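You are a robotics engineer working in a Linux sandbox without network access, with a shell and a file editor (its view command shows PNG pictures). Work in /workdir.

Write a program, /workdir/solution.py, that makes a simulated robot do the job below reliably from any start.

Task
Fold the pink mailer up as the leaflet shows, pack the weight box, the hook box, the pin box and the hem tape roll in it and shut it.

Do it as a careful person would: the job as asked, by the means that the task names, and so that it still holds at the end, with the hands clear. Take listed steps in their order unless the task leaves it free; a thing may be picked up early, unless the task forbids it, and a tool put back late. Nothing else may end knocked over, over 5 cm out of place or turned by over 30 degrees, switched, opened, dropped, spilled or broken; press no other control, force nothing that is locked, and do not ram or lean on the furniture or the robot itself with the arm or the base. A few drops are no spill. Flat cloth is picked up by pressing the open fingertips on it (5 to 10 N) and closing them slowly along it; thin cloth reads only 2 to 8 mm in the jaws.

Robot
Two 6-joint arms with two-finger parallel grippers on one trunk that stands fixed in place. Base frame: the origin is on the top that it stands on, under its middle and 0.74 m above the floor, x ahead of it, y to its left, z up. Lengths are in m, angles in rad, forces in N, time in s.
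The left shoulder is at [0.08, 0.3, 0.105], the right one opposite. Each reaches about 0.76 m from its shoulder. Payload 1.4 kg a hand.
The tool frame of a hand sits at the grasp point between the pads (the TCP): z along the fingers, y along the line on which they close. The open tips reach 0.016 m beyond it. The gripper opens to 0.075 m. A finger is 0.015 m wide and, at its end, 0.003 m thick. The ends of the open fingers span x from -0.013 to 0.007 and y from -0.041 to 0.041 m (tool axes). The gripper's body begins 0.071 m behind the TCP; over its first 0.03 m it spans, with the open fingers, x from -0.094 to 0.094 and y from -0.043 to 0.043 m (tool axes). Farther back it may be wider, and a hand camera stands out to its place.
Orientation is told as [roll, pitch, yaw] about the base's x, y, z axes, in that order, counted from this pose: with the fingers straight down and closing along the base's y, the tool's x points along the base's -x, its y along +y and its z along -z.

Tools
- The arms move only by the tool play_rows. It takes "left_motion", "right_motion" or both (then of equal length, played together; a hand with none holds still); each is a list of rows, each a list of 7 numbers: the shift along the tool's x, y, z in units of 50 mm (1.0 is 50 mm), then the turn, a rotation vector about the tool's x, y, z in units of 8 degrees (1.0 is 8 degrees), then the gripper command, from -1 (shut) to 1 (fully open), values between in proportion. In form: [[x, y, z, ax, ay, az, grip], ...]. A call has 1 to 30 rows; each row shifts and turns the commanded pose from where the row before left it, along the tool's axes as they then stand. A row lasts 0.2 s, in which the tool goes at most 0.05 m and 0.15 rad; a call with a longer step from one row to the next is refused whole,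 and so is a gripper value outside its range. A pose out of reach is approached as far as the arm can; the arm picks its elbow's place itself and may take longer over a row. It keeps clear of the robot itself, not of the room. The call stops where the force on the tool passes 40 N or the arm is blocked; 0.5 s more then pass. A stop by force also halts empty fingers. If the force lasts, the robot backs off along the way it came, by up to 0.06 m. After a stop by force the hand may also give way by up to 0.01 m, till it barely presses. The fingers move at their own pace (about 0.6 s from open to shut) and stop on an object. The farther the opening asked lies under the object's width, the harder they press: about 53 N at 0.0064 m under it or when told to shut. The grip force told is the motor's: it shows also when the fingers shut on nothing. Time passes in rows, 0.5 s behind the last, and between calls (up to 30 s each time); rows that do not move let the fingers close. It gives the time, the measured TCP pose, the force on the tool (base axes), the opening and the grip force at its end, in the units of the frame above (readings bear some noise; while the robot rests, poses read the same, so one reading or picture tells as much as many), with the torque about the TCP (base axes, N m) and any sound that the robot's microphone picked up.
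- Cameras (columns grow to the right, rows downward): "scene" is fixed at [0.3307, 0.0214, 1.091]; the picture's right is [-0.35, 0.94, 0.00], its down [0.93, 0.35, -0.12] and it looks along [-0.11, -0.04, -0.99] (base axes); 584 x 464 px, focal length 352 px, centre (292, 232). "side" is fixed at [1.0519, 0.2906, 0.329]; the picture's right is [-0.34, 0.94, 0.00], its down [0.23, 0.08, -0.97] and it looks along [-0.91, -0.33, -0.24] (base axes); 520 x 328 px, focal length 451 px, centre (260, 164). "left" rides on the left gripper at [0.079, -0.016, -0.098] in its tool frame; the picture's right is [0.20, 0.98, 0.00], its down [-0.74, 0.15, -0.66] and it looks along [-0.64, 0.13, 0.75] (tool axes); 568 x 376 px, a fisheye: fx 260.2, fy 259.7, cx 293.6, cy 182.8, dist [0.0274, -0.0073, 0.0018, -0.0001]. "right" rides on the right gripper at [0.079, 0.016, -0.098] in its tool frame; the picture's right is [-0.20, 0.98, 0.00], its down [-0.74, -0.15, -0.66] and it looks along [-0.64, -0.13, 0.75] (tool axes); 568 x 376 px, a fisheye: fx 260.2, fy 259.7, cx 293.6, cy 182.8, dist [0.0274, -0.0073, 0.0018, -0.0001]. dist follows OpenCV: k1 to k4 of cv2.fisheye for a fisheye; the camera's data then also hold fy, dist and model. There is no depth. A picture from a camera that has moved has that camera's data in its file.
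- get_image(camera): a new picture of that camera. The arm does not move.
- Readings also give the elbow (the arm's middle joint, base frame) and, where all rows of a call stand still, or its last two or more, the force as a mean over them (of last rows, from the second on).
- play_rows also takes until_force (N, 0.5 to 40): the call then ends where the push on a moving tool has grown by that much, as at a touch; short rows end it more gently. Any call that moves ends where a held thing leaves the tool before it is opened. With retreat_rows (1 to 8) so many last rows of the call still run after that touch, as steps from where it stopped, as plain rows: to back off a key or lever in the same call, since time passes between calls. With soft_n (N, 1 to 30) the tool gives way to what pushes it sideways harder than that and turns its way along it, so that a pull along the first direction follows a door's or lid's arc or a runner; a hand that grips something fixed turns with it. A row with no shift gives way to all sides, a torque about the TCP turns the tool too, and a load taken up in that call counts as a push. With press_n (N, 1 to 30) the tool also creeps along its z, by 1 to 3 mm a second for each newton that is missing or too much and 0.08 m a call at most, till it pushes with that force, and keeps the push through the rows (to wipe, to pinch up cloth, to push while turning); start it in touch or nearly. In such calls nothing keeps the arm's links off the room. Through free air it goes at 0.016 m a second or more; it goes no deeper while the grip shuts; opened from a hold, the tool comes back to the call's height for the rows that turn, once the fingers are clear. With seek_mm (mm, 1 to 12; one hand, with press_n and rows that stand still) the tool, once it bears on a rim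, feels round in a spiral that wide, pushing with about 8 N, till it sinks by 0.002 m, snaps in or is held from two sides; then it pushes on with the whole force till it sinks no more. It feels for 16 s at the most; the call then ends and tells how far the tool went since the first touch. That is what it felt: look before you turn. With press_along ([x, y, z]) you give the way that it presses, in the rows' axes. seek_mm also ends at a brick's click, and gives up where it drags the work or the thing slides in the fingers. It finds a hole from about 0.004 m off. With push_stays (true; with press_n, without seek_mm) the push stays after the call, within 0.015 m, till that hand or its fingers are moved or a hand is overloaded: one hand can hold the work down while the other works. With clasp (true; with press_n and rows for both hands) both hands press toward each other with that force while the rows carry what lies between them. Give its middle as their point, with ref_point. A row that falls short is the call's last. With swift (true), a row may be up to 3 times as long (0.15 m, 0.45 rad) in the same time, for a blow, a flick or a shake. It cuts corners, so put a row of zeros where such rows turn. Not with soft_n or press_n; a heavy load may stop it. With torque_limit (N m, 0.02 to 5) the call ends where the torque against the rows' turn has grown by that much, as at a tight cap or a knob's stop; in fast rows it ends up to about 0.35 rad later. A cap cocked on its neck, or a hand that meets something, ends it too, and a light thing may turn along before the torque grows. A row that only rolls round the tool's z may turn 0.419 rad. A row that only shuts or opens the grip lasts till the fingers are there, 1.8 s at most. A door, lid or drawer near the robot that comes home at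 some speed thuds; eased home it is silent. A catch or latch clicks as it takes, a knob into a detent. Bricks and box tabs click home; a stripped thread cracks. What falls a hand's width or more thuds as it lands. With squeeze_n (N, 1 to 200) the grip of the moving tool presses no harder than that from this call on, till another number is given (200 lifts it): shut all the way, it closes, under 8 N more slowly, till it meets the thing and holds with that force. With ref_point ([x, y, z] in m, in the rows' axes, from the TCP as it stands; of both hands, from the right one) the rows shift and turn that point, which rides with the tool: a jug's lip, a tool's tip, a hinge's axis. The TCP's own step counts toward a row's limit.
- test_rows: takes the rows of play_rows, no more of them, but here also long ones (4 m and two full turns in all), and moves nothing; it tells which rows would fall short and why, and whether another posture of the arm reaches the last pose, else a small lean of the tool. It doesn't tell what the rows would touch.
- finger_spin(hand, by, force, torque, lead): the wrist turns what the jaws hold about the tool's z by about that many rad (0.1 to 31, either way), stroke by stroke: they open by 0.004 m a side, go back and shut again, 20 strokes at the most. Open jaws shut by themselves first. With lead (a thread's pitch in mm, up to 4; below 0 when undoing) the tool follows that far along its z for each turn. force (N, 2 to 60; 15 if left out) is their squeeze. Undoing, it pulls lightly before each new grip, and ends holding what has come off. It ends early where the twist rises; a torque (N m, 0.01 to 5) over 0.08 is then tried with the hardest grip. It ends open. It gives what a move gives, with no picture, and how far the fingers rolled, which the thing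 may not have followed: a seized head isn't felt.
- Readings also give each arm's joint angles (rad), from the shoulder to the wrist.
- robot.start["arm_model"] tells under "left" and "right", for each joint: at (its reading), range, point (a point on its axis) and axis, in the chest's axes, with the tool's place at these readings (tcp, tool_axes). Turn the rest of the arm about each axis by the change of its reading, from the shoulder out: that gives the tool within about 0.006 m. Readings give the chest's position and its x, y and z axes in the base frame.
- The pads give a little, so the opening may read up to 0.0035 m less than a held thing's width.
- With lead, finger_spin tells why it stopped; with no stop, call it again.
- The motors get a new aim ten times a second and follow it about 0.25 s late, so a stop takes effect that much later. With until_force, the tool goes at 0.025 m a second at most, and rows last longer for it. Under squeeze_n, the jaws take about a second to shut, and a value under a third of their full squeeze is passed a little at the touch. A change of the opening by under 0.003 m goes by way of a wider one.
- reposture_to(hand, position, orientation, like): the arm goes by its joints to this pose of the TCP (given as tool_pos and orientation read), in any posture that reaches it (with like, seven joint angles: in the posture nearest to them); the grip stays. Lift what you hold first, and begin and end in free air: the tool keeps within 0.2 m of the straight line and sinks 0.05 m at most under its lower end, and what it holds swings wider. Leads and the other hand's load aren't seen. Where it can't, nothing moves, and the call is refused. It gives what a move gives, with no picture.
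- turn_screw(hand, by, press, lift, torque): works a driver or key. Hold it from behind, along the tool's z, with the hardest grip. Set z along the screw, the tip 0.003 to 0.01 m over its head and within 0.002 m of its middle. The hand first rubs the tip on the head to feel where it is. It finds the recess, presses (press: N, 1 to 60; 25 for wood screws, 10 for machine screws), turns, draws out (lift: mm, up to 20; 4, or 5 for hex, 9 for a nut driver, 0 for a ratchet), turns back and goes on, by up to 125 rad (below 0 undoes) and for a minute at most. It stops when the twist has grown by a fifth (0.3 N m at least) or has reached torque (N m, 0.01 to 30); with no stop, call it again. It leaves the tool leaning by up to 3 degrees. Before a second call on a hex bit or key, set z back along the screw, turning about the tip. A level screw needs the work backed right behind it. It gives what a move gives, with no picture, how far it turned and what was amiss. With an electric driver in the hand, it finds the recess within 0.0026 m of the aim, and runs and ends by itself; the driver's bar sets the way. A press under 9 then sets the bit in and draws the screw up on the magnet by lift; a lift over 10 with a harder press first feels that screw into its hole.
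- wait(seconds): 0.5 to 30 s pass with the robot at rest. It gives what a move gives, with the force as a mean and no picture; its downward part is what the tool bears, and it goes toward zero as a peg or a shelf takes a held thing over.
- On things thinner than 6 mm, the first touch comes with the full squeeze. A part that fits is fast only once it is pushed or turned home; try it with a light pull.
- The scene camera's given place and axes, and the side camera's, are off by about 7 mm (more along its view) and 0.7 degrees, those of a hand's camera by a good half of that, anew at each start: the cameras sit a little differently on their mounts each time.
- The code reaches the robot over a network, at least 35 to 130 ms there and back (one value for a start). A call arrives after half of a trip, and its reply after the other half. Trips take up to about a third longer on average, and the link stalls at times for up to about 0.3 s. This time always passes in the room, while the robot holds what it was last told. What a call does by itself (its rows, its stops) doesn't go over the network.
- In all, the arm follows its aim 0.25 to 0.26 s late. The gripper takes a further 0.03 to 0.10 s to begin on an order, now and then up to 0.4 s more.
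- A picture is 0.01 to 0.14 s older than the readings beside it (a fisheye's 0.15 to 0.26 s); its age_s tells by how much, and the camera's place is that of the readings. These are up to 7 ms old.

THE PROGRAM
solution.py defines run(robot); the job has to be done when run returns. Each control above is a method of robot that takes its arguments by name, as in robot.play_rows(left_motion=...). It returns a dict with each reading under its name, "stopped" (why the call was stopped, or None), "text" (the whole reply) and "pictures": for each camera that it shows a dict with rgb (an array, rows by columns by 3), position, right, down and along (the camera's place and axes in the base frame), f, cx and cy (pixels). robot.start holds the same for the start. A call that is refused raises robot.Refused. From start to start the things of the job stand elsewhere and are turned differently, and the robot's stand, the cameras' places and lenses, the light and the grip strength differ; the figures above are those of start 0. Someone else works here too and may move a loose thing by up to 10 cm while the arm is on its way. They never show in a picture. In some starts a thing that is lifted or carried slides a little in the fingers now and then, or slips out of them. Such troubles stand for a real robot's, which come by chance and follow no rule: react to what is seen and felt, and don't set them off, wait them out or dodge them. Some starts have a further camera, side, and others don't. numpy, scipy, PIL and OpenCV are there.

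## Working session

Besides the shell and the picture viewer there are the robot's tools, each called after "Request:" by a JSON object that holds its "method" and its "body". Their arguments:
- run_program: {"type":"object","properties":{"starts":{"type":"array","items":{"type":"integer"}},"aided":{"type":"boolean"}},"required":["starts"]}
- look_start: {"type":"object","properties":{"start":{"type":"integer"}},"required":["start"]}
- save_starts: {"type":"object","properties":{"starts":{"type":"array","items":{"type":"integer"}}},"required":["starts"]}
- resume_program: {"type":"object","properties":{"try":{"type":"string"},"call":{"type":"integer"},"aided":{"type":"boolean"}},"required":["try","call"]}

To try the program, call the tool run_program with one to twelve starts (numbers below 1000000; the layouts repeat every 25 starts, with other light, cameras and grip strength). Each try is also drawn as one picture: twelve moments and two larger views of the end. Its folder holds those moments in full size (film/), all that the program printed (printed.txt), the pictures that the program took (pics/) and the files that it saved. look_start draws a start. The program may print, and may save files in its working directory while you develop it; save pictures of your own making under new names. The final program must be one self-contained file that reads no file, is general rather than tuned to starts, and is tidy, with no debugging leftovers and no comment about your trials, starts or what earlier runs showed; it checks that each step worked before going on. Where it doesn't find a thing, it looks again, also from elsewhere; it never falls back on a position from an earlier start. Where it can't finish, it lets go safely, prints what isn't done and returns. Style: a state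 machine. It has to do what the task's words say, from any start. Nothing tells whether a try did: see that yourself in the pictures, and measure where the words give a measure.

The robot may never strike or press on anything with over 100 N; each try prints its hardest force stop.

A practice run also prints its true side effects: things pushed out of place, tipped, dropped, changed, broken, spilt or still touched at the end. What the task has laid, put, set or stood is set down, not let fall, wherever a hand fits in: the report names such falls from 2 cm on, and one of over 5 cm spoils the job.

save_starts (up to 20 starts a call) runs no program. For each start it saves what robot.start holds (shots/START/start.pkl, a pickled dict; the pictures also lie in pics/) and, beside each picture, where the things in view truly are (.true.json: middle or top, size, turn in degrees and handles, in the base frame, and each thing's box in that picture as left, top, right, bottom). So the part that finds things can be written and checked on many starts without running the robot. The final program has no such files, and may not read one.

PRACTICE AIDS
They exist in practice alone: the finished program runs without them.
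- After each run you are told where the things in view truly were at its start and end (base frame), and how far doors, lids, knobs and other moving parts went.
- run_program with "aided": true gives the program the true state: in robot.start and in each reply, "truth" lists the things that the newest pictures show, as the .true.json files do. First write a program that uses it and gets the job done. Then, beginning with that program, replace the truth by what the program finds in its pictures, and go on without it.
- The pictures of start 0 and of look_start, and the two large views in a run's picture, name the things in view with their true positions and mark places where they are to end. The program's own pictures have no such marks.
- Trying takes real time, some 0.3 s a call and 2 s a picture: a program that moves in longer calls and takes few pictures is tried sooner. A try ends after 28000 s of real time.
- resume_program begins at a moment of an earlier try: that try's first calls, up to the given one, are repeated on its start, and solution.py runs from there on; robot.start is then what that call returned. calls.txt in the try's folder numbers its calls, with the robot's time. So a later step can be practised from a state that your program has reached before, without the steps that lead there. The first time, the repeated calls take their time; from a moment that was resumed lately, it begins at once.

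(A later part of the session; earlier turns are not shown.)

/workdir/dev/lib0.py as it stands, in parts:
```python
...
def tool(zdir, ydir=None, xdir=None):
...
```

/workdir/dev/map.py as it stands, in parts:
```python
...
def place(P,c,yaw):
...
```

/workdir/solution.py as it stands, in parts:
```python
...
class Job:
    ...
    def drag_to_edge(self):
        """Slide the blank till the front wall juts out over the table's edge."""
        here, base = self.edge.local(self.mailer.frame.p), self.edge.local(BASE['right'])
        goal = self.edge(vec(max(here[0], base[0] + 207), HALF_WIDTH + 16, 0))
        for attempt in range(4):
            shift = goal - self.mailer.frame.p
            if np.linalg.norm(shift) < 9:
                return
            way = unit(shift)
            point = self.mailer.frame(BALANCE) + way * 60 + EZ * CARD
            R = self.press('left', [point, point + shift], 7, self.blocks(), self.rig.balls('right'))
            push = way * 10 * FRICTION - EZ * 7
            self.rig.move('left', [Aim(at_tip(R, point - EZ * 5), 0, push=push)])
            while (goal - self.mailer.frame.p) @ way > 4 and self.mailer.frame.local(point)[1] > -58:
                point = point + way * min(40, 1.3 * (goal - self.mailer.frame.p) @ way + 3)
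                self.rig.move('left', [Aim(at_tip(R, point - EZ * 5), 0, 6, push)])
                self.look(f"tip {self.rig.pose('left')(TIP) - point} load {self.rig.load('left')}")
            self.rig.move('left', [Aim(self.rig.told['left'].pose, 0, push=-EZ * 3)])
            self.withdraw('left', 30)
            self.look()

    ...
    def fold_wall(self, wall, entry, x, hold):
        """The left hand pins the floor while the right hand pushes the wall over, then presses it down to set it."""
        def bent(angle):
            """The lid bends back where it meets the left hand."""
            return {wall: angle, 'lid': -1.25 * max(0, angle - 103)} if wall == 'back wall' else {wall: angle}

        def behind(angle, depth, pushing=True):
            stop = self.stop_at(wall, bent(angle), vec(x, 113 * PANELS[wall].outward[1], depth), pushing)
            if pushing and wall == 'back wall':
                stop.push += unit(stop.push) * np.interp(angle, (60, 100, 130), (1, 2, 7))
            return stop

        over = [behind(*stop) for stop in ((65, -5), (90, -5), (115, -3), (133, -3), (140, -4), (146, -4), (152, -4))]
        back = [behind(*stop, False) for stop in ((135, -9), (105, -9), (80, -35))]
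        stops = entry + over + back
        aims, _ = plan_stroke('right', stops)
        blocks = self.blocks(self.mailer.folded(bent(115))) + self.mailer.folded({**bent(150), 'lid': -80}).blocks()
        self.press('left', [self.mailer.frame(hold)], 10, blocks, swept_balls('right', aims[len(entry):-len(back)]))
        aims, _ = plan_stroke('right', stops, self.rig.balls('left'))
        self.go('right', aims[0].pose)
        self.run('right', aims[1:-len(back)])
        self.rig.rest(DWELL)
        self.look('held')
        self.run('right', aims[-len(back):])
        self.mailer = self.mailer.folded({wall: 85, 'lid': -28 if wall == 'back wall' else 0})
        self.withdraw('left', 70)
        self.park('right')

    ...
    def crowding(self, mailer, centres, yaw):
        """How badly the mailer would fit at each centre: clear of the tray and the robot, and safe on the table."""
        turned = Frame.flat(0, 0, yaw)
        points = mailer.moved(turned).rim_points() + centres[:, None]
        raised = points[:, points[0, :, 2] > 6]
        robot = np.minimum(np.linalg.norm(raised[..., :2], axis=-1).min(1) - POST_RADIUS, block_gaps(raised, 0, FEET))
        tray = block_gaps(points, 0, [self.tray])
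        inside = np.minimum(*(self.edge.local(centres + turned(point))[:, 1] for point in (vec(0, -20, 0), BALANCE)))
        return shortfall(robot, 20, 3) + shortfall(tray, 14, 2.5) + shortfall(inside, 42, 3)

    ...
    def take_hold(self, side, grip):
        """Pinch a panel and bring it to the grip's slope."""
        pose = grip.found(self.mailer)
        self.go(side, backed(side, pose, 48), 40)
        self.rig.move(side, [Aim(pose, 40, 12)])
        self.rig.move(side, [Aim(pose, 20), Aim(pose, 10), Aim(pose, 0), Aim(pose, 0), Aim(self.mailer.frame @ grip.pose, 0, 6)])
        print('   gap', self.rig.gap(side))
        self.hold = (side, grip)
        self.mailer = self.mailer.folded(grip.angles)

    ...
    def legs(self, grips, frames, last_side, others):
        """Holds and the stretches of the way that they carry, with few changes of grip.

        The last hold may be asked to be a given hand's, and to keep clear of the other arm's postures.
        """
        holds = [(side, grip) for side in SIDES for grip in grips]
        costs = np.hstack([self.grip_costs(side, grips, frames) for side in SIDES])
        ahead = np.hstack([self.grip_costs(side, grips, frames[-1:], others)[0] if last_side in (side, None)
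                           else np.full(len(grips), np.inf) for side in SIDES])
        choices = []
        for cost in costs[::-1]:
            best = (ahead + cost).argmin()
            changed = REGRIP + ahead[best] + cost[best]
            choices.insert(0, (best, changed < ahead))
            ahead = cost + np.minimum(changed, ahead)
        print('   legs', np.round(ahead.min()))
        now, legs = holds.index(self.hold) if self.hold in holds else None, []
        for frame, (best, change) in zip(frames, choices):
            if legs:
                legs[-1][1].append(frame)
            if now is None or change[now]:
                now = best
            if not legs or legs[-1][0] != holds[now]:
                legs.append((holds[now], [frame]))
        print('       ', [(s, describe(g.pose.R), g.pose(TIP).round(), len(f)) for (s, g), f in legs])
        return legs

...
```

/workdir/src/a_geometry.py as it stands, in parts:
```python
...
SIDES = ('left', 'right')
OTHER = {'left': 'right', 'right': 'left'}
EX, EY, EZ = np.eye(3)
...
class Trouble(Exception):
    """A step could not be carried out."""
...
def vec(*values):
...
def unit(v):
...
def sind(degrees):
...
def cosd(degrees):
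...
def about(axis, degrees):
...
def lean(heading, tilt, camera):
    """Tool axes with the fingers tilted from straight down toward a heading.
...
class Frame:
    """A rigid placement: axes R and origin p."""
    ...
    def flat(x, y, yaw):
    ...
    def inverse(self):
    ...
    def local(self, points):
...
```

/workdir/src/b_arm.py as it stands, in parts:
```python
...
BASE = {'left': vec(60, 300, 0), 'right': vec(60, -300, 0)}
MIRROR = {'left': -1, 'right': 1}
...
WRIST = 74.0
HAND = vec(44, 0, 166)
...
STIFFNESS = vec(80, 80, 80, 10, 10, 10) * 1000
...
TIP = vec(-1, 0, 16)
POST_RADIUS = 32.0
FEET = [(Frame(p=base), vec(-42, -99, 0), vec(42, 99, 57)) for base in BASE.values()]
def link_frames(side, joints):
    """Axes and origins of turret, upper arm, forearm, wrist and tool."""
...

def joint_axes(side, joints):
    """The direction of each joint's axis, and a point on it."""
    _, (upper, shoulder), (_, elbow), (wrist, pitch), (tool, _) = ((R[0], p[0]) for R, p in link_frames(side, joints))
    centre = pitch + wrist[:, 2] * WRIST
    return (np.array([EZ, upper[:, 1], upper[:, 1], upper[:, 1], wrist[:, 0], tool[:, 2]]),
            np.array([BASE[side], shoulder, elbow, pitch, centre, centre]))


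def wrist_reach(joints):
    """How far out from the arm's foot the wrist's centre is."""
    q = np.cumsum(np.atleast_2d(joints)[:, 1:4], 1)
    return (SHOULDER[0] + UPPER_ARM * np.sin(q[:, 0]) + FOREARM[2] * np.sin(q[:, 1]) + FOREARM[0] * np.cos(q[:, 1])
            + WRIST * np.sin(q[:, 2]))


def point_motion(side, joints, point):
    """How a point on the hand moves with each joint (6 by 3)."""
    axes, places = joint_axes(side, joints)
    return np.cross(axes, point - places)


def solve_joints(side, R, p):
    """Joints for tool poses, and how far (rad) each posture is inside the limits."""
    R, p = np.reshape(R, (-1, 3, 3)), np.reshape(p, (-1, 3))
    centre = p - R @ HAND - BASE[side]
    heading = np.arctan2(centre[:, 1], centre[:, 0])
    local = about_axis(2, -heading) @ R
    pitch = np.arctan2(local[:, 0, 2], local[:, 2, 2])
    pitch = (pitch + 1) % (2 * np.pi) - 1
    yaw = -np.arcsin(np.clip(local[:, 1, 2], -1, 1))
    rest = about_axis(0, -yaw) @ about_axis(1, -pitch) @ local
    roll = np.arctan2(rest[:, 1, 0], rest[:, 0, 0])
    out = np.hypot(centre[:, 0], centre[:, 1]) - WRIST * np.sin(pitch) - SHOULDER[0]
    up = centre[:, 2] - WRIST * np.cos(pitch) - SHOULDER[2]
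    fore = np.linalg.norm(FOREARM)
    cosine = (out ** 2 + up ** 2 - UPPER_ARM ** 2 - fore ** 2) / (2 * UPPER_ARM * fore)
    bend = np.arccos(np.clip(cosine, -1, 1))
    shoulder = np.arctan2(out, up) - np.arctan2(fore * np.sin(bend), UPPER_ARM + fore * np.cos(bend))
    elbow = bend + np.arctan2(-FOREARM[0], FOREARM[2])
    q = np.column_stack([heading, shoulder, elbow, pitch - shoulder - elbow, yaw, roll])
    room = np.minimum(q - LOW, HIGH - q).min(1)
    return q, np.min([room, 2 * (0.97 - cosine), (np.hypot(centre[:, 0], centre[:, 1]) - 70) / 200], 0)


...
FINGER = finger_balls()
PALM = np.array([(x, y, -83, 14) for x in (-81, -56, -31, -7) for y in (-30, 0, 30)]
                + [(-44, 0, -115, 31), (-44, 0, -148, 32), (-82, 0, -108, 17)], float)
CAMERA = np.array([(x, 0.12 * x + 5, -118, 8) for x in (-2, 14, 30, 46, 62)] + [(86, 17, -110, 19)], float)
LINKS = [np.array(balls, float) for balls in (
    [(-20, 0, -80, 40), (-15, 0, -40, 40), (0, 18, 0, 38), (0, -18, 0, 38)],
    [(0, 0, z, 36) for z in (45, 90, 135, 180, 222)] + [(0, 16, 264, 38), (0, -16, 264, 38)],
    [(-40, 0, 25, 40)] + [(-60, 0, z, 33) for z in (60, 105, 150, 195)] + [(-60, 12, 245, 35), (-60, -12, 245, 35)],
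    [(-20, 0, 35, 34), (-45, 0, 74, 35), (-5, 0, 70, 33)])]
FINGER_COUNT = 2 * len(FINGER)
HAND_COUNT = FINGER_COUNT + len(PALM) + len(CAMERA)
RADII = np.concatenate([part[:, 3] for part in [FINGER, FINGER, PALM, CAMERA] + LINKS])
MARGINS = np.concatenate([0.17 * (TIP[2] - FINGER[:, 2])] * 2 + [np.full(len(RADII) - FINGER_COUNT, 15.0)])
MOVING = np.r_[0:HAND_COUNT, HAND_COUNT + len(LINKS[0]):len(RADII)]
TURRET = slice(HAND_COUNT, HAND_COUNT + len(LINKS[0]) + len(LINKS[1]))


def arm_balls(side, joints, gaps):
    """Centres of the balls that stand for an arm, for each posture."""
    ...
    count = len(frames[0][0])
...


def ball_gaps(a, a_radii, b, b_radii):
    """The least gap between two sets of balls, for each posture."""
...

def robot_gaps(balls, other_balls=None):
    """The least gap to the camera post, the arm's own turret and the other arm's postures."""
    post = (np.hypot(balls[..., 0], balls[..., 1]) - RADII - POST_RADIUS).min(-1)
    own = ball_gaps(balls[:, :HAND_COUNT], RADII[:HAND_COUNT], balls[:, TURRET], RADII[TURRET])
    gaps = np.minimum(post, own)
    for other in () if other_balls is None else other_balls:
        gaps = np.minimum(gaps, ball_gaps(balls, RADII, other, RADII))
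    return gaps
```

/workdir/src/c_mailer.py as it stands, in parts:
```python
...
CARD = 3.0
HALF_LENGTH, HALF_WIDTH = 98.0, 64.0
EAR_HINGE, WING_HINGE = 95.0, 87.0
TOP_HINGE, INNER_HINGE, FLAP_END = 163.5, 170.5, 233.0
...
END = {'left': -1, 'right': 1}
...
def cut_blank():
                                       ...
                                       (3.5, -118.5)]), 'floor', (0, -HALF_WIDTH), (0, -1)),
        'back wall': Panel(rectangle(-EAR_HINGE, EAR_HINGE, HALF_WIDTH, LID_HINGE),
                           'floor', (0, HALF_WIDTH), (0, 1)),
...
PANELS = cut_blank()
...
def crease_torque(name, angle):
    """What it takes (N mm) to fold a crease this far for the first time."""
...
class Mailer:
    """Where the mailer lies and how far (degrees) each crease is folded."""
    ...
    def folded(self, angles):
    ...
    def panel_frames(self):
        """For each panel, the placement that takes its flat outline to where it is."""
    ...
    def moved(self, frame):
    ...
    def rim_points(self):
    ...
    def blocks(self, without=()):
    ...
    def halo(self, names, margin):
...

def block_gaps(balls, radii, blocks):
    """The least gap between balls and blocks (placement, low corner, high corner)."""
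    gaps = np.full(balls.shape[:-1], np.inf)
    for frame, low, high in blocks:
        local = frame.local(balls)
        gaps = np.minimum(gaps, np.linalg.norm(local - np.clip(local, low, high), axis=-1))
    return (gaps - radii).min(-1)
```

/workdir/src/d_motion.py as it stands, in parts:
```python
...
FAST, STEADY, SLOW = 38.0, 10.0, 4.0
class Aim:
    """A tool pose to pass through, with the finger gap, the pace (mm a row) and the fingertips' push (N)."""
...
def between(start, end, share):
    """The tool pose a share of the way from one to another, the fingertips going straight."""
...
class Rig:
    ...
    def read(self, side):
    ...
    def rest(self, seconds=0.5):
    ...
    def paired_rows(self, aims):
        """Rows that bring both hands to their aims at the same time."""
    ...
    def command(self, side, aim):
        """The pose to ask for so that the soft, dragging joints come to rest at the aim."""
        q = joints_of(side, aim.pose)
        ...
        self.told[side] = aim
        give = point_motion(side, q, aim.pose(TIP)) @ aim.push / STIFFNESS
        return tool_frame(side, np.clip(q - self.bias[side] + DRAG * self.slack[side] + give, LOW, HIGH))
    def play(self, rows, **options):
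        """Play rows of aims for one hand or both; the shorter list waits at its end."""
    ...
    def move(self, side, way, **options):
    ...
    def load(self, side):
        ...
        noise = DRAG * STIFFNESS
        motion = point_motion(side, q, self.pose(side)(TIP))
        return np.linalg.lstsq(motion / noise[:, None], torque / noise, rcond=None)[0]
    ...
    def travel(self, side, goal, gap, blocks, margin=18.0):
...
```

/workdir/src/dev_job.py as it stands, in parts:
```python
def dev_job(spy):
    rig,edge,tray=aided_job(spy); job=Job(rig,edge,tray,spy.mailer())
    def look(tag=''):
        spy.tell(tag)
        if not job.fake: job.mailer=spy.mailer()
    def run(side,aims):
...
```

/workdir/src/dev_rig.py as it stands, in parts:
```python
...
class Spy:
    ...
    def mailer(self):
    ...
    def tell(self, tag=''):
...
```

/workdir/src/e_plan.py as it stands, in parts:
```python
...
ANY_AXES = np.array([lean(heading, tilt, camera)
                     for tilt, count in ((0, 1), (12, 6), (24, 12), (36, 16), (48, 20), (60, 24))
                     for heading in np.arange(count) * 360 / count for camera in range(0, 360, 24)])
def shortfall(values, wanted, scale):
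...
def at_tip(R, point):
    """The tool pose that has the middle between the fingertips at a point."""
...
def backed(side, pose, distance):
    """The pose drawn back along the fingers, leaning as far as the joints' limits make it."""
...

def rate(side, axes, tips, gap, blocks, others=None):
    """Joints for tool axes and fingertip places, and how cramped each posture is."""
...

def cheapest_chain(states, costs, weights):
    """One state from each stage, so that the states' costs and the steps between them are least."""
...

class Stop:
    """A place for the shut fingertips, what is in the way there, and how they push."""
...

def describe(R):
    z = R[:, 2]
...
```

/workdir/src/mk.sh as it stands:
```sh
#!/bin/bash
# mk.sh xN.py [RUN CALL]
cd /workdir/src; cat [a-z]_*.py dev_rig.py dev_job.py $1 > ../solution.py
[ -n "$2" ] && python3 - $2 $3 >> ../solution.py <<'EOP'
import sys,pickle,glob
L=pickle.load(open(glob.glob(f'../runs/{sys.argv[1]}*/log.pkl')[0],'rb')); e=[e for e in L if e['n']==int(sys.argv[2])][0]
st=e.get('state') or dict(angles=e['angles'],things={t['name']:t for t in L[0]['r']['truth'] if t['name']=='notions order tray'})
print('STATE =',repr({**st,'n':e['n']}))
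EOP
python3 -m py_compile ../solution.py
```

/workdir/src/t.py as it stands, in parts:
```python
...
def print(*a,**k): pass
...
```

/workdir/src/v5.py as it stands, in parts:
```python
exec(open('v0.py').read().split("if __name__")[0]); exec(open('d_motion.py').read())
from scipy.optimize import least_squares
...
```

```bash
cd /workdir/src; cp -r /workdir/src /workdir/dev/src_040 2>/dev/null; python3 - <<'E'
s=open('b_arm.py').read()
a=s.index("def joint_axes("); b=s.index("def wrist_reach(")
s=s[:a]+'''def joint_axes(side, joints):
    """For each posture, the direction of each joint's axis and a point on it, and the fingertips' place."""
    _, (upper, shoulder), (_, elbow), (wrist, pitch), (tool, tcp) = link_frames(side, joints)
    centre, level = pitch + wrist[:, :, 2] * WRIST, upper[:, :, 1]
    return (np.stack([0 * level + EZ, level, level, level, wrist[:, :, 0], tool[:, :, 2]], 1),
            np.stack([0 * level + BASE[side], shoulder, elbow, pitch, centre, centre], 1), tcp + tool @ TIP)


def tip_motion(side, joints):
    """For each posture, how the fingertips move with each joint (6 by 3)."""
    axes, places, tips = joint_axes(side, joints)
    return np.cross(axes, tips[:, None] - places)


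'''+s[b:]
a=s.index("def point_motion("); b=s.index("def solve_joints(")
s=s[:a]+s[b:]
a=s.index("def arm_balls("); b=s.index("def ball_gaps(")
s=s[:a]+'''def hand_balls(side, gaps):
    """Centres, in the tool's frame, of the balls that stand for a hand, for each finger gap."""
    finger = FINGER[:, :3] + np.reshape(gaps, (-1, 1, 1)) / 2 * EY
    fixed = np.vstack([PALM[:, :3], CAMERA[:, :3] * [1, MIRROR[side], 1]])
    return np.concatenate([finger, finger * [1, -1, 1], np.broadcast_to(fixed, (len(finger),) + fixed.shape)], 1)


def arm_balls(side, joints, gaps):
    """Centres of the balls that stand for an arm, for each posture."""
    frames = link_frames(side, joints)
    parts = [hand_balls(side, gaps)] + [link[:, :3] for link in LINKS]
    return np.concatenate([part @ R.transpose(0, 2, 1) + p[:, None]
                           for part, (R, p) in zip(parts, frames[-1:] + frames[:-1])], 1)


'''+s[b:]
a=s.index("def robot_gaps(")
s=s[:a]+'''def robot_gaps(balls, other_balls=None):
    """The least gap to the camera post, the arm's own turret and the other arm's postures."""
    balls, radii = balls[:, OUTER], RADII[OUTER]
    post = (np.hypot(balls[..., 0], balls[..., 1]) - radii - POST_RADIUS).min(-1)
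    hand, turret = OUTER < HAND_COUNT, (OUTER >= HAND_COUNT) & (OUTER < HAND_COUNT + len(LINKS[0]) + len(LINKS[1]))
    gaps = np.minimum(post, ball_gaps(balls[:, hand], radii[hand], balls[:, turret], radii[turret]))
    for other in () if other_balls is None else other_balls:
        gaps = np.minimum(gaps, ball_gaps(balls, radii, other[OUTER], radii))
    return gaps
'''
s=s.replace("TURRET = slice(HAND_COUNT, HAND_COUNT + len(LINKS[0]) + len(LINKS[1]))\n","""BEHIND_HAND = MOVING[HAND_COUNT:]
OUTER = np.flatnonzero(np.r_[np.tile(np.isin(FINGER[:, 2], (13, -17, -41, -56)), 2), np.ones(len(RADII) - FINGER_COUNT)])
""")
open('b_arm.py','w').write(s)

s=open('c_mailer.py').read()
a=s.index("def block_gaps(")
s=s[:a]+'''def block_gaps(balls, radii, blocks):
    """The least gap between balls and blocks (placement, low corner, high corner); below zero where they overlap."""
    points = np.ascontiguousarray(balls.reshape(-1, 3).T, np.float32)
    gaps = np.full(points.shape[1], np.inf, np.float32)
    for frame, low, high in blocks:
        middle, half = (high + low) / 2 + frame.p @ frame.R, (high - low) / 2
        beyond = np.abs(np.float32(frame.R.T) @ points - np.float32(middle)[:, None]) - np.float32(half)[:, None]
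        gaps = np.minimum(gaps, np.sqrt((np.maximum(beyond, 0) ** 2).sum(0)) + np.minimum(beyond.max(0), 0))
    return (gaps.reshape(balls.shape[:-1]) - radii).min(-1)
'''
open('c_mailer.py','w').write(s)

s=open('d_motion.py').read()
s=s.replace("give = point_motion(side, q, aim.pose(TIP)) @ aim.push / STIFFNESS","give = tip_motion(side, q)[0] @ aim.push / STIFFNESS")
s=s.replace("motion = point_motion(side, q, self.pose(side)(TIP))","motion = tip_motion(side, q)[0]")
open('d_motion.py','w').write(s)

s=open('e_plan.py').read()
a=s.index("def rate("); b=s.index("def cheapest_chain(")
s=s[:a]+s[b:]
a=s.index("class Stop:"); b=s.index("def describe(")
s=s[:a]+'''class Stage:
    """Hand poses, in the mailer's frame, any of which would do at one moment of a stroke."""

    def __init__(self, side, axes, tips, blocks, gap=0.0, push=(0, 0, 0), bias=0.0, most=220):
        self.side, self.blocks, self.gap, self.push = side, blocks, gap, np.array(push, float)
        places = tips - axes @ TIP
        balls = hand_balls(side, gap) @ axes.transpose(0, 2, 1) + places[:, None]
        cost = bias + shortfall(block_gaps(balls, (RADII + MARGINS)[:HAND_COUNT], blocks), 0, 2.5)
        self.axes, self.places, self.cost, self.most = axes, places, cost, most

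    def pose(self, index):
        return Frame(self.axes[index], self.places[index])

    def rate(self, frame, room_blocks, others=None):
        """Joints for each pose with the mailer at a place, and how cramped each posture is."""
        side = self.side
        q, room = solve_joints(side, frame.R @ self.axes, frame(self.places))
        rough = np.where(room > 0.07, self.cost + shortfall(room, 0.3, 0.12), np.inf)
        keep = np.argsort(rough)[:min(self.most, (rough < rough.min() + 60).sum())]
        cost = np.full(len(q), np.inf)
        if len(keep):
            balls = arm_balls(side, q[keep], self.gap)
            gaps = np.minimum(block_gaps(balls[:, MOVING], (RADII + MARGINS)[MOVING], room_blocks),
                              block_gaps(frame.local(balls[:, BEHIND_HAND]), (RADII + MARGINS)[BEHIND_HAND], self.blocks))
            cost[keep] = rough[keep] + shortfall(gaps, 0, 2.5) + shortfall(robot_gaps(balls, others), 35, 5)
            if np.linalg.norm(self.push) > 2.5:
                asked = q[keep] + tip_motion(side, q[keep]) @ (frame.R @ self.push) / STIFFNESS
                cost[keep] += shortfall(robot_gaps(arm_balls(side, asked, self.gap), others), 24, 4)
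        return q, cost


def pointing(side, point, blocks, push=(0, 0, 0)):
    """The shut fingertips at a point, any way round that spares the wrist."""
    strain = (np.linalg.norm(np.cross(ANY_AXES @ HAND, push), axis=1) / 900) ** 2
    return Stage(side, ANY_AXES, point, blocks, 0.0, push, strain)


def pressing(side, point, blocks, push):
    """The shut fingertips bearing down on a point."""
    axes = ANY_AXES[ANY_AXES[:, 2, 2] < -cosd(30)]
    return Stage(side, axes, point + EZ * 3, blocks, 0.0, push, (np.linalg.norm(np.cross(axes @ HAND, EZ), axis=1) / 70) ** 2)


class Stroke:
    """The least cramped way through some stages, with the mailer at a place."""

    def __init__(self, stages, frame, room_blocks, others=None):
        self.side = stages[0].side
        states, costs = zip(*(stage.rate(frame, room_blocks, others) for stage in stages))
        self.chain, self.cost = cheapest_chain(states, costs, vec(3, 3, 3, 3, 3, 2.2))
        self.aims = [Aim(frame @ stage.pose(k), stage.gap, STEADY, frame.R @ stage.push) for stage, k in zip(stages, self.chain)]
        self.joints = np.array([q[k] for q, k in zip(states, self.chain)])
        self.note = ' '.join(str(round(c[k])) for c, k in zip(costs, self.chain)) + ' ' + ' | '.join(d for d,_ in __import__('itertools').groupby(describe(a.pose.R) for a in self.aims))

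    def balls(self, give=0.0):
        """The arm at each stage, shifted by `give` mm for each newton of its push (up to 4 N)."""
        shifts = np.array([aim.push * give * min(1, 4 / (np.linalg.norm(aim.push) + 0.1)) for aim in self.aims])
        return arm_balls(self.side, self.joints, [aim.gap for aim in self.aims]) + shifts[:, None]


'''+s[b:]
open('e_plan.py','w').write(s)
E
cat > f_job.py <<'E'


# ---------------------------------------------------------------- the folds, in the mailer's frame

BALANCE = vec(0, 50, 0)
FRICTION = 0.6
WINGS = ('left lid wing', 'right lid wing')

# Rolling in a side flap. Each stage gives the box's roll, the outer wall's angle, the angle of the two creases
# beyond it and the leading finger's place on the inner wall (along, depth); then either the hand's tilt and gap,
# or how far up the outer wall the trailing finger bears.
FLAP_STAGES = [
    (10, -4, 0, 92, 30, 55, 0, 0),
    (10, -4, 0, 90, -22, 55, 0, 0),
    (10, -4, 0, 50, -21, 55, 0, 0),
    (7, 12, 6, 48, -9, 55, 0, 0),
    (0, 33, 14, 46, -3, 55, 0, 0),
    (0, 50, 26, 45, -2, 55, 20, 0),
    (0, 52, 40, 45, -2, 55, 58, 0),
    (0, 68, 44, 45, -2, 0, 0, 38),
    (0, 90, 46, 45, -2, 0, 0, 40),
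    (0, 90, 60, 42, -2, 0, 0, 40),
    (0, 90, 73, 36, -2, 0, 0, 39),
    (0, 90, 84, 30, -2, 0, 0, 37),
]


def flap_parts(end):
    return [f'{end} {part}' for part in ('outer wall', 'wall top', 'inner wall')]


def end_parts(end):
    return flap_parts(end) + [f'{end} front ear', f'{end} back ear']


class Grip:
    """A pinch on a standing panel: the hand's pose in the mailer's frame once the creases are at the angles."""

    def __init__(self, panel, angles, pose):
        self.panel, self.angles, self.pose = panel, angles, pose

    def found(self, mailer):
        """The hand's pose for taking hold of the panel as it stands; a wall turns to the fingers by itself."""
        wanted = Mailer(Frame(), self.angles).panel_frames()[self.panel]
        pose = mailer.panel_frames()[self.panel] @ wanted.inverse() @ self.pose
        return pose if 'ear' in self.panel else at_tip(mailer.frame.R @ self.pose.R, pose(TIP))


def front_grips(angle):
    """Grips on the front wall; a positive tilt leans the hand toward the nearer end."""
    hinge = Frame(about(EX, 90 - angle), (0, -HALF_WIDTH, 0))
    return [Grip('front wall', {'front wall': angle}, hinge @ at_tip(lean(180 * (x > 0), tilt, camera), vec(x, 0, 36)))
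            for x in (-50, 50) for tilt in (-30, -15, 0, 15, 30) for camera in (0, 180)]


def ear_grips(end):
    ear = f'{end} back ear'
    return [Grip(ear, {'back wall': 91, ear: 90}, at_tip(lean(90, tilt, -90), vec(END[end] * EAR_HINGE, 24, 26)))
            for tilt in (15, 25, 35)]


def end_grips(end):
    wall = f'{end} outer wall'
    return [Grip(wall, {wall: 90}, at_tip(lean(90, tilt, camera), vec(END[end] * 94.5, y, 32)))
            for y in (-25, 0, 25) for tilt in (-15, 0, 15, 30) for camera in (-90, 90)]


FRONT_GRIPS = front_grips(86)
STEEP_GRIPS = front_grips(102)
EAR_GRIPS = {end: ear_grips(end) for end in SIDES}
END_GRIPS = {end: end_grips(end) for end in SIDES}


def gripping(side, grips, shape, push=(0, 0, 0)):
    """The grips as one stage."""
    panel = grips[0].panel
    held = end_parts(panel.split()[0]) if 'outer' in panel else [panel]
    axes, tips = np.array([grip.pose.R for grip in grips]), np.array([grip.pose(TIP) for grip in grips])
    return Stage(side, axes, tips, shape.folded(grips[0].angles).blocks(held), 20.0, push)


def riding(side, shape, panel, point, force=None, halo=()):
    """The fingertips at a place on the flat blank, carried along by a panel; force is added to what the crease needs."""
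    part, frame = PANELS[panel], shape.panel_frames()[panel]
    if force is not None:
        force += crease_torque(panel, shape.angles[panel]) / ((point - part.hinge) @ part.outward)
    return pointing(side, frame(point), shape.blocks() + shape.halo(halo, 12), frame.R[:, 2] * (force or 0))


def wall_stages(shape, wall):
    """Stages that get under a wall, push it over and down, and let it spring back; and what the holder keeps clear of.

    The way in under the back wall is at the lid's far corner, and from there down behind the rising lid.
    """
    back = wall == 'back wall'

    def bent(angle):
        """The lid bends back where it meets the holding hand."""
        return shape.folded({wall: angle, 'lid': -1.25 * max(0, angle - 103) * back})

    def behind(angle, depth, pushing=True):
        force = back * np.interp(angle, (60, 100, 130), (1, 2, 7)) if pushing else None
        return riding('right', bent(angle), wall, vec(48, 113 * PANELS[wall].outward[1], depth), force)

    if back:
        path = [(0, 0, 112, 285, 25), (0, 0, 106, 280, -20), (0, 0, 74, 254, -22), (18, 12, 72, 246, -12),
                (34, 18, 68, 215, -12), (48, 12, 60, 170, -12)]
        entry = [riding('right', shape.folded({wall: angle, 'lid': lid}), 'lid', vec(*point)) for angle, lid, *point in path]
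    else:
        path = [(0, 48, -150, 25), (0, 48, -146, -20), (0, 48, -121, -24), (30, 48, -114, -14)]
        entry = [riding('right', shape.folded({wall: angle}), wall, vec(*point)) for angle, *point in path]
    over = [behind(*stop) for stop in ((65, -5), (90, -5), (115, -3), (133, -3), (140, -4), (146, -4), (152, -4))]
    away = [behind(*stop, False) for stop in ((135, -9), (105, -9), (80, -35))]
    clear = bent(110).blocks() + bent(150).blocks(('lid', 'tuck flap') + WINGS)
    return entry + over + away, pressing('left', vec(45, -13, CARD) if back else vec(35, 22, CARD), clear, -EZ * 10)


def ear_stages(shape, ear, peak=148):
    """Stages that lead the fingertips down behind an ear and round its crease, low enough not to tip its wall."""
    x, y = PANELS[ear].outward[0], PANELS[PANELS[ear].parent].outward[1]
    start = shape.angles[ear]

    def behind(angle, depth, height, force=None):
        point = vec(x * 139, y * (HALF_WIDTH + height), depth)
        return riding(ear.split()[0], shape.folded({ear: angle}), ear, point, force, WINGS)

    angles = np.linspace(start, peak, int((peak - start) / 22) + 2)
    pushes = [behind(angle, -5, np.interp(angle, (70, 120), (15, 22 if y > 0 else 34)), 0) for angle in angles[1:]]
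    return [behind(start, -18, 25)] + pushes + [behind(peak - 20, -7, 50), behind(peak - 40, -7, 80)]


def rolled(end, roll):
    """The mailer's frame with one end raised, the other end's crease staying on the table."""
    pivot, R = vec(-END[end] * HALF_LENGTH, 0, 0), about(EY, -END[end] * roll)
    return Frame(R, pivot - R @ pivot)


def flap_stages(shape, side):
    """Stages that lift a side flap, stand its outer wall up with one finger and roll its inner wall in with the other."""
    (outer, top, inner), end, stages = flap_parts(side), END[side], []
    ways = [(y, sway, camera) for y in (-20, 0, 20) for sway in (-30, -15, 0, 15, 30) for camera in (-90, 90)]
    ys, sways, _ = np.array(ways).T
    for roll, wall, curl, along, depth, tilt, gap, height in FLAP_STAGES:
        state = shape.moved(rolled(side, roll)).folded({outer: wall, top: curl, inner: curl})
        frames = state.panel_frames()
        leading = frames[inner](vec(end * (INNER_HINGE + along), 0, depth))
        force = crease_torque(inner, curl) / along
        push = frames[inner].R[:, 2] * force
        if height:
            span = leading - frames[outer](vec(end * (HALF_LENGTH + height), 0, -2))
            tilt, gap = np.degrees(np.arctan2(span[2], -end * span[0])), np.linalg.norm(span) - 4
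            torque = crease_torque(outer, wall) - force * (along + 65 * cosd(2 * curl))
            push = push + frames[outer].R[:, 2] * max(0, torque) / height
        axes = np.array([lean(90 + 90 * end, tilt, camera) @ about(EY, sway) for _, sway, camera in ways])
        tips = leading + vec(end * cosd(tilt), 0, -sind(tilt)) * (gap / 2 + 2) + axes[:, :, 2] * 3 + ys[:, None] * EY
        stages.append(Stage(side, axes, tips, state.blocks(end_parts(side)), gap, push, (sways / 35) ** 2 + (ys / 40) ** 2))
    return stages
E
cat > g_job.py <<'E'


# ---------------------------------------------------------------- the job

REST_POSE = {side: Frame(lean(0, 10, 180), (330, -MIRROR[side] * 300, 150)) for side in SIDES}
REGRIP = 60.0
DWELL = 8.0


class Job:
    def __init__(self, rig, edge, tray, mailer):
        self.rig, self.edge, self.tray, self.mailer = rig, edge, tray, mailer
        self.hold = None

    @property
    def shape(self):
        return self.mailer.moved(Frame())

    @property
    def room(self):
        return [(self.edge, vec(-2000, 0, -100), vec(2000, 2000, 0)), self.tray] + FEET

    def go(self, side, pose, gap=0.0):
        self.rig.travel(side, pose, gap, self.room + self.mailer.blocks())

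    def park(self, side):
        if np.linalg.norm(self.rig.told[side].pose.p - REST_POSE[side].p) > 5:
            self.go(side, REST_POSE[side], self.rig.told[side].gap)

    def withdraw(self, side, distance=40.0):
        told = self.rig.told[side]
        self.rig.move(side, [Aim(told.pose, told.gap), Aim(backed(side, told.pose, distance), told.gap, 20)])

    def stroke(self, stages):
        """The way through the stages from where the mailer lies, clear of the other arm as it stands."""
        stroke = Stroke(stages, self.mailer.frame, self.room, self.rig.balls(OTHER[stages[0].side]))
        print('   stroke', stroke.side, round(stroke.cost), stroke.note)
        return stroke

    def press(self, side, aim):
        """Set the shut fingertips down and bear on the card."""
        self.go(side, Frame(p=EZ * 21) @ aim.pose)
        down = Frame(p=-EZ * 8) @ aim.pose
        self.rig.move(side, [Aim(down, 0, SLOW), Aim(down, 0, SLOW, aim.push[2] * EZ)])

    # ---- where to work

    def crowding(self, shape, centres, yaw):
        """How badly the mailer would fit at each centre: clear of the tray and the robot, and safe on the table."""
        turned = Frame.flat(0, 0, yaw)
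        points = turned(shape.rim_points()) + centres[:, None]
        raised = points[:, points[0, :, 2] > 6]
        robot = np.minimum(np.linalg.norm(raised[..., :2], axis=-1).min(1) - POST_RADIUS, block_gaps(raised, 0, FEET))
        tray = block_gaps(points, 0, [self.tray])
        inside = np.minimum(*(self.edge.local(centres + turned(point))[:, 1] for point in (vec(0, -20, 0), BALANCE)))
        return shortfall(robot, 20, 3) + shortfall(tray, 14, 2.5) + shortfall(inside, 42, 3)

    def station(self, usual, stages, holding, give=0.0):
        """The place, near the usual one, where both hands have most room; and the strokes of worker and holder there."""
        here, shape, places = self.mailer.frame, self.shape, []
        grid = np.mgrid[-80:81:20, -100:101:20, 0:1].reshape(3, -1).T + vec(*usual[:2], 0)
        for yaw in usual[2] + np.arange(-45, 46, 15):
            away = ((grid[:, :2] - usual[:2]) ** 2).sum(1) / 30 ** 2 + ((yaw - usual[2]) / 12) ** 2
            places += [(8 + cost, Frame.flat(*centre[:2], yaw)) for cost, centre in zip(self.crowding(shape, grid, yaw) + away, grid)]
        places = [(self.crowding(shape, here.p[None], here.yaw)[0] / 2, here)] + sorted(places, key=lambda place: place[0])[:60]
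        best, tried = (np.inf,), 0
        for prior, frame in places:
            if best[0] < prior + 18:
                break
            tried += 1
            try:
                work = Stroke(stages, frame, self.room)
                if prior + work.cost < best[0]:
                    hold = Stroke([holding], frame, self.room, work.balls(give))
                    best = min(best, (prior + work.cost + hold.cost, frame, work, hold), key=lambda choice: choice[0])
            except Trouble:
                continue
        if best[0] > 400:
            raise Trouble('there is no room for the hands')
        print('   station', tried, round(best[0]), best[1].p[:2], round(best[1].yaw % 360), 'work', round(best[2].cost), 'hold', round(best[3].cost))
        return best[1:]

    def way_to(self, goal):
        """Places through which the mailer can slide and turn to a goal."""
        start = self.mailer.frame
        if goal is start:
            return [start]
        sweep = (goal.yaw - start.yaw + 120) % 360 - 120
        count = int(max(abs(sweep) / 15, np.linalg.norm(goal.p - start.p) / 40)) + 2
        yaws = start.yaw + np.linspace(0, sweep, count)[1:-1]
        grid = np.mgrid[-140:141:10, -140:141:10, 0:1].reshape(3, -1).T + goal.p
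        grid = grid[self.edge.local(grid)[:, 1] > 40]
        costs = [self.crowding(self.shape, grid, yaw) + ((grid - goal.p) ** 2).sum(1) / 120 ** 2 for yaw in yaws]
        chain, cost = cheapest_chain([start.p[None]] + [grid] * len(yaws) + [goal.p[None]], [np.zeros(1)] + costs + [np.zeros(1)], 1 / 25)
        print('   way', round(cost))
        return [start] + [Frame.flat(*grid[k, :2], yaw) for k, yaw in zip(chain[1:], yaws)] + [goal]

    # ---- holding and carrying

    def take_hold(self, side, grip):
        """Pinch a panel and bring it to the grip's slope."""
        pose = grip.found(self.mailer)
        self.go(side, backed(side, pose, 48), 40)
        self.rig.move(side, [Aim(pose, 40, 12)])
        self.rig.move(side, [Aim(pose, 20), Aim(pose, 10), Aim(pose, 0), Aim(pose, 0), Aim(self.mailer.frame @ grip.pose, 0, 6)])
        print('   gap', self.rig.gap(side))
        self.hold = (side, grip)
        self.mailer = self.mailer.folded(grip.angles)

    def carry(self, frames):
        side, grip = self.hold
        raised = [Aim(Frame(p=EZ * 2) @ frame @ grip.pose, 0, 18) for frame in frames]
        self.rig.move(side, raised + [Aim(frames[-1] @ grip.pose, 0)])
        self.mailer = self.mailer.moved(frames[-1])

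    def let_go(self):
        if self.hold:
            (side, _), self.hold = self.hold, None
            pose = self.rig.told[side].pose
            self.rig.move(side, [Aim(pose, 0)] + [Aim(pose, 40)] * 3 + [Aim(backed(side, pose, 50), 40, 20)])
            self.look('let go')

    def legs(self, grips, frames, last_side, others):
        """Holds and the stretches of the way that they carry, with few changes of grip.

        The last hold may be asked to be a given hand's, and to keep clear of the other arm's postures.
        """
        holds = [(side, grip) for side in SIDES for grip in grips]
        stages = [gripping(side, grips, self.shape) for side in SIDES]
        costs = [np.hstack([stage.rate(frame, self.room)[1] for stage in stages]) for frame in frames]
        ahead = np.hstack([stage.rate(frames[-1], self.room, others)[1] + (0 if last_side in (stage.side, None) else np.inf)
                           for stage in stages])
        choices = []
        for cost in costs[::-1]:
            best = (ahead + cost).argmin()
            changed = REGRIP + ahead[best] + cost[best]
            choices.insert(0, (best, changed < ahead))
            ahead = cost + np.minimum(changed, ahead)
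        now, legs = holds.index(self.hold) if self.hold in holds else None, []
        for frame, (best, change) in zip(frames, choices):
            if legs:
                legs[-1][1].append(frame)
            if now is None or change[now]:
                now = best
            if not legs or legs[-1][0] != holds[now]:
                legs.append((holds[now], [frame]))
        print('   legs', np.round(ahead.min()), [(s, describe(g.pose.R), g.pose(TIP).round().tolist(), len(f)) for (s, g), f in legs])
        return legs

    def bring(self, grips, goal, last_side=None, others=None):
        """Slide and turn the mailer to a goal, and keep hold of it."""
        for hold, stretch in self.legs(grips, self.way_to(goal), last_side, others):
            if hold != self.hold:
                self.let_go()
                self.park(OTHER[hold[0]])
                self.take_hold(*hold)
            if len(stretch) > 1:
                self.park(OTHER[hold[0]])
                self.carry(stretch)
                self.look('carried')

    # ---- the folds

    def drag_to_edge(self):
        """Slide the blank till the front wall juts out over the table's edge."""
        here, base = self.edge.local(self.mailer.frame.p), self.edge.local(BASE['right'])
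        goal = self.edge(vec(max(here[0], base[0] + 207), HALF_WIDTH + 16, 0))
        for attempt in range(4):
            frame = self.mailer.frame
            shift = frame.local(goal)
            if np.linalg.norm(shift) < 9:
                return
            points = BALANCE + unit(shift) * 60 + EZ * CARD + np.outer((0, 1), shift)
            push = unit(shift) * 10 * FRICTION - EZ * 7
            first, last = self.stroke([pressing('left', point, self.shape.blocks(), push) for point in points]).aims
            self.press('left', first)
            way, gone = frame.R @ unit(shift), 0.0
            while (goal - self.mailer.frame.p) @ way > 4 and self.mailer.frame.local(first.pose(TIP) + way * gone)[1] > -58:
                gone += min(40, 1.3 * (goal - self.mailer.frame.p) @ way + 3)
                R = between(first.pose, last.pose, min(1, gone / np.linalg.norm(shift))).R
                self.rig.move('left', [Aim(self.rig.told['left'].pose, 0, push=first.push),
                                       Aim(at_tip(R, first.pose(TIP) + way * gone - EZ * 8), 0, 6, first.push)])
                self.look('dragging', self.mailer.moved(Frame(p=way * 30) @ self.mailer.frame))
            self.rig.move('left', [Aim(self.rig.told['left'].pose, 0, push=-EZ * 3)])
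            self.withdraw('left', 30)
            self.look('dragged')

    def fold_wall(self, wall):
        """The left hand pins the floor while the right hand pushes the wall over, then presses it down to set it."""
        stages, holding = wall_stages(self.shape, wall)
        work = self.stroke(stages)
        hold = Stroke([holding], self.mailer.frame, self.room, work.balls()[4:-3])
        print('   press', round(hold.cost), hold.note)
        self.press('left', hold.aims[0])
        aims = self.stroke(stages).aims
        self.go('right', aims[0].pose)
        self.run('right', aims[1:-3])
        self.rig.rest(DWELL)
        self.look('held')
        self.run('right', aims[-3:])
        self.mailer = self.mailer.folded({wall: 85, 'lid': -35 if wall == 'back wall' else 0,
                                          **{f'{end} {wall.split()[0]} ear': -22 for end in SIDES}})
        self.withdraw('left', 70)
        self.park('right')

    def raise_back_wall(self):
        goal, *_ = self.station(vec(215, -75, 230), *wall_stages(self.shape, 'back wall'))
        self.bring(FRONT_GRIPS + STEEP_GRIPS, goal)
        self.let_go()
        self.fold_wall('back wall')

    def fold_ear(self, ear, usual):
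        side = ear.split()[0]
        goal, work, _ = self.station(usual, ear_stages(self.shape, ear), gripping(OTHER[side], FRONT_GRIPS, self.shape))
        self.bring(FRONT_GRIPS, goal, OTHER[side], work.balls())
        aims = self.stroke(ear_stages(self.shape, ear)).aims
        self.go(side, aims[0].pose)
        self.run(side, aims[1:-2])
        self.rig.rest(2)
        self.run(side, aims[-2:])
        self.mailer = self.mailer.folded({ear: 80})
        self.look('ear')

    def fold_flap(self, side, usual):
        holder = OTHER[side]
        first = self.mailer.angles[f'{holder} inner wall'] < 80
        grips, press = (EAR_GRIPS[holder], 9) if first else (END_GRIPS[holder], 0)
        shape = self.shape.folded(grips[0].angles)
        goal, work, _ = self.station(usual, flap_stages(shape, side), gripping(holder, grips, shape, -EZ * press), 8)
        if first and goal is not self.mailer.frame:
            self.bring(FRONT_GRIPS, goal)
            goal = self.mailer.frame
        self.bring(grips, goal, holder, work.balls(8))
        grip = self.hold[1].pose
        self.rig.move(holder, [Aim(self.rig.told[holder].pose, 0, STEADY, -EZ * press)])
        self.look('pinned')
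        frame, aims = self.mailer.frame, self.stroke(flap_stages(self.shape, side)).aims
        grip = frame.inverse() @ self.rig.told[holder].pose
        self.rig.move(holder, [Aim(frame @ rolled(side, FLAP_STAGES[0][0]) @ grip, 0, STEADY, -EZ * press)])
        self.go(side, aims[0].pose)
        for (roll, *_), aim in zip(FLAP_STAGES[1:], aims[1:]):
            hold = Aim(frame @ rolled(side, roll) @ grip, 0, STEADY, -EZ * press if press else -aim.push * (1, 1, 0))
            self.together({side: aim, holder: hold})
        for gap, sink in ((12, 0), (9.5, 0), (9.5, 4), (9.5, 8), (9.5, 12), (30, 4)):
            self.together({side: Aim(Frame(p=-EZ * sink) @ aims[-1].pose, gap, SLOW), holder: Aim(hold.pose, 0, STEADY, -EZ * press)})
        self.withdraw(side, 70)
        self.mailer = self.mailer.folded(dict.fromkeys(end_parts(side), 90))
        self.look('flap')

    def together(self, aims):
        self.rig.play(self.rig.paired_rows(aims))

    def run(self, side, aims):
        self.rig.move(side, aims)
E
python3 - <<'E'
s=open('dev_job.py').read()
s=s.replace('''    def look(tag=''):
        spy.tell(tag)
        if not job.fake: job.mailer=spy.mailer()''','''    def look(tag='',guess=None):
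        if job.fake: job.mailer=guess or job.mailer
        else: spy.tell(tag); job.mailer=spy.mailer()''')
open('dev_job.py','w').write(s)
E
cat > x4.py <<'E'
def main(spy):
    job=dev_job(spy); job.look()
    if job.fake:
        h=job.edge.local(job.mailer.frame.p); job.mailer.frame.p=job.edge(vec(max(h[0],job.edge.local(BASE['right'])[0]+207),80,0))
    job.drag_to_edge()
    job.fold_wall('front wall'); job.look('front')
    job.raise_back_wall(); job.look('back')
    job.fold_ear('right front ear',vec(250,-75,240))
    job.fold_ear('right back ear',vec(250,-75,270))
    job.fold_ear('left front ear',vec(250,-75,270))
    job.fold_ear('left back ear',vec(250,-75,270))
    job.fold_flap('left',vec(250,-85,270))
    job.fold_flap('right',vec(230,10,285))
E
./mk.sh x4.py && OMP_NUM_THREADS=1 python3 fake.py 0 2>&1 | cut -c1-170 | uniq
```

```text
   stroke right 5 0 0 0 0 0 0 0 0 0 0 0 0 0 0 36>112 c-148 | 48>117 c-148 | 36>112 c-128 | 24>105 c-125
   press 0 0 12>-75 c44
   stroke right 5 0 0 0 0 0 0 0 0 0 0 0 0 0 0 36>112 c-148 | 48>117 c-148 | 36>112 c-128 | 24>105 c-125
   FAKE: robot gap 69, table gap 6
   station 55 33 [195. -35.] 245 work 16 hold 5
   way 5
   legs 60.0 [('left', '32>-160 c-6', [-50.0, -57.0, 35.0], 11), ('right', '30>173 c2', [-50.0, -67.0, 36.0], 5)]
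   gap 0.0
   stroke right 16 0 0 0 1 2 1 1 1 0 0 0 0 0 0 0 0 60>80 c143 | 60>95 c144 | 60>95 c165 | 60>110 c-174 | 60>124 c-141 | 48>137 c-120 | 36>132 c-118
   press 6 6 24>-84 c50
   FAKE: robot gap -50, table gap 88
   FAKE: robot gap -57, table gap 41
   stroke right 16 0 0 0 1 2 1 1 1 0 0 0 0 0 0 0 0 60>80 c143 | 60>95 c144 | 60>95 c165 | 60>110 c-174 | 60>124 c-141 | 48>137 c-120 | 36>132 c-118
   FAKE: robot gap -38, table gap -11
   FAKE: robot gap 46, table gap -56
   FAKE: robot gap 46, table gap -61
   FAKE: robot gap 46, table gap -48
   station 55 36 [230. -35.] 270 work 20 hold 0
   way 1
   legs 0.0 [('left', '16>14 c178', [-50.0, -67.0, 36.0], 3)]
   gap 0.0
   stroke right 20 0 1 1 1 0 0 0 0 0 0 0 12>29 c-42 | 24>0 c-44 | 24>29 c-43 | 24>59 c-40 | 36>89 c-36 | 48>89 c-56 | 48>89 c-90
   station 1 24 [230. -35.] 270 work 24 hold 0
   legs 0.0 [('left', '16>14 c178', [-50.0, -67.0, 36.0], 1)]
   stroke right 25 0 2 0 2 1 1 0 1 2 0 0 60>105 c-175 | 60>89 c-170 | 60>89 c-90 | 48>89 c-56 | 36>89 c-61 | 36>67 c-60
   FAKE: robot gap 72, table gap 3
   FAKE: robot gap 71, table gap 4
   FAKE: robot gap 50, table gap -13
   FAKE: robot gap 72, table gap -7
   station 1 12 [230. -35.] 270 work 12 hold 0
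   legs 0.0 [('right', '16>165 c1', [50.0, -67.0, 36.0], 1)]
   gap 0.0
   stroke left 12 0 1 0 0 0 0 0 0 0 0 0 24>-60 c7 | 24>-30 c8 | 24>-30 c32 | 24>-60 c29 | 36>-90 c25 | 48>-108 c46 | 48>-108 c80
   station 36 30 [230. -35.] 270 work 30 hold 0
   legs 0.0 [('right', '16>165 c1', [50.0, -67.0, 36.0], 1)]
   stroke left 30 1 6 3 3 1 0 0 2 3 0 0 60>-90 c163 | 60>-75 c168 | 48>-72 c133 | 48>-72 c99
   station 2 25 [250. -85.] 270 work 17 hold 0
   way 2
   legs 0.0 [('right', '16>165 c1', [50.0, -67.0, 36.0], 3)]
   legs 0.0 [('right', '25>90 c-90', [95.0, 24.0, 26.0], 1)]
   gap 0.0
   stroke left 17 0 0 0 0 0 0 0 1 0 0 0 0 55>-90 c180 | 57>-90 c180 | 34>-62 c-172 | 20>-40 c-176 | 15>-4 c-179 | 15>-6 c-179
   station 1 21 [250. -85.] 270 work 21 hold 0
   legs 0.0 [('left', '0>0 c-90', [-94.0, -25.0, 32.0], 1)]
   gap 0.0
   stroke right 21 1 1 0 0 2 1 0 2 1 0 0 0 60>54 c154 | 56>71 c167 | 55>89 c180 | 57>89 c180 | 31>89 c180 | 13>89 c180 | 1>89 c180 | 2>89 c180
robot time 297 cpu 18.5
```

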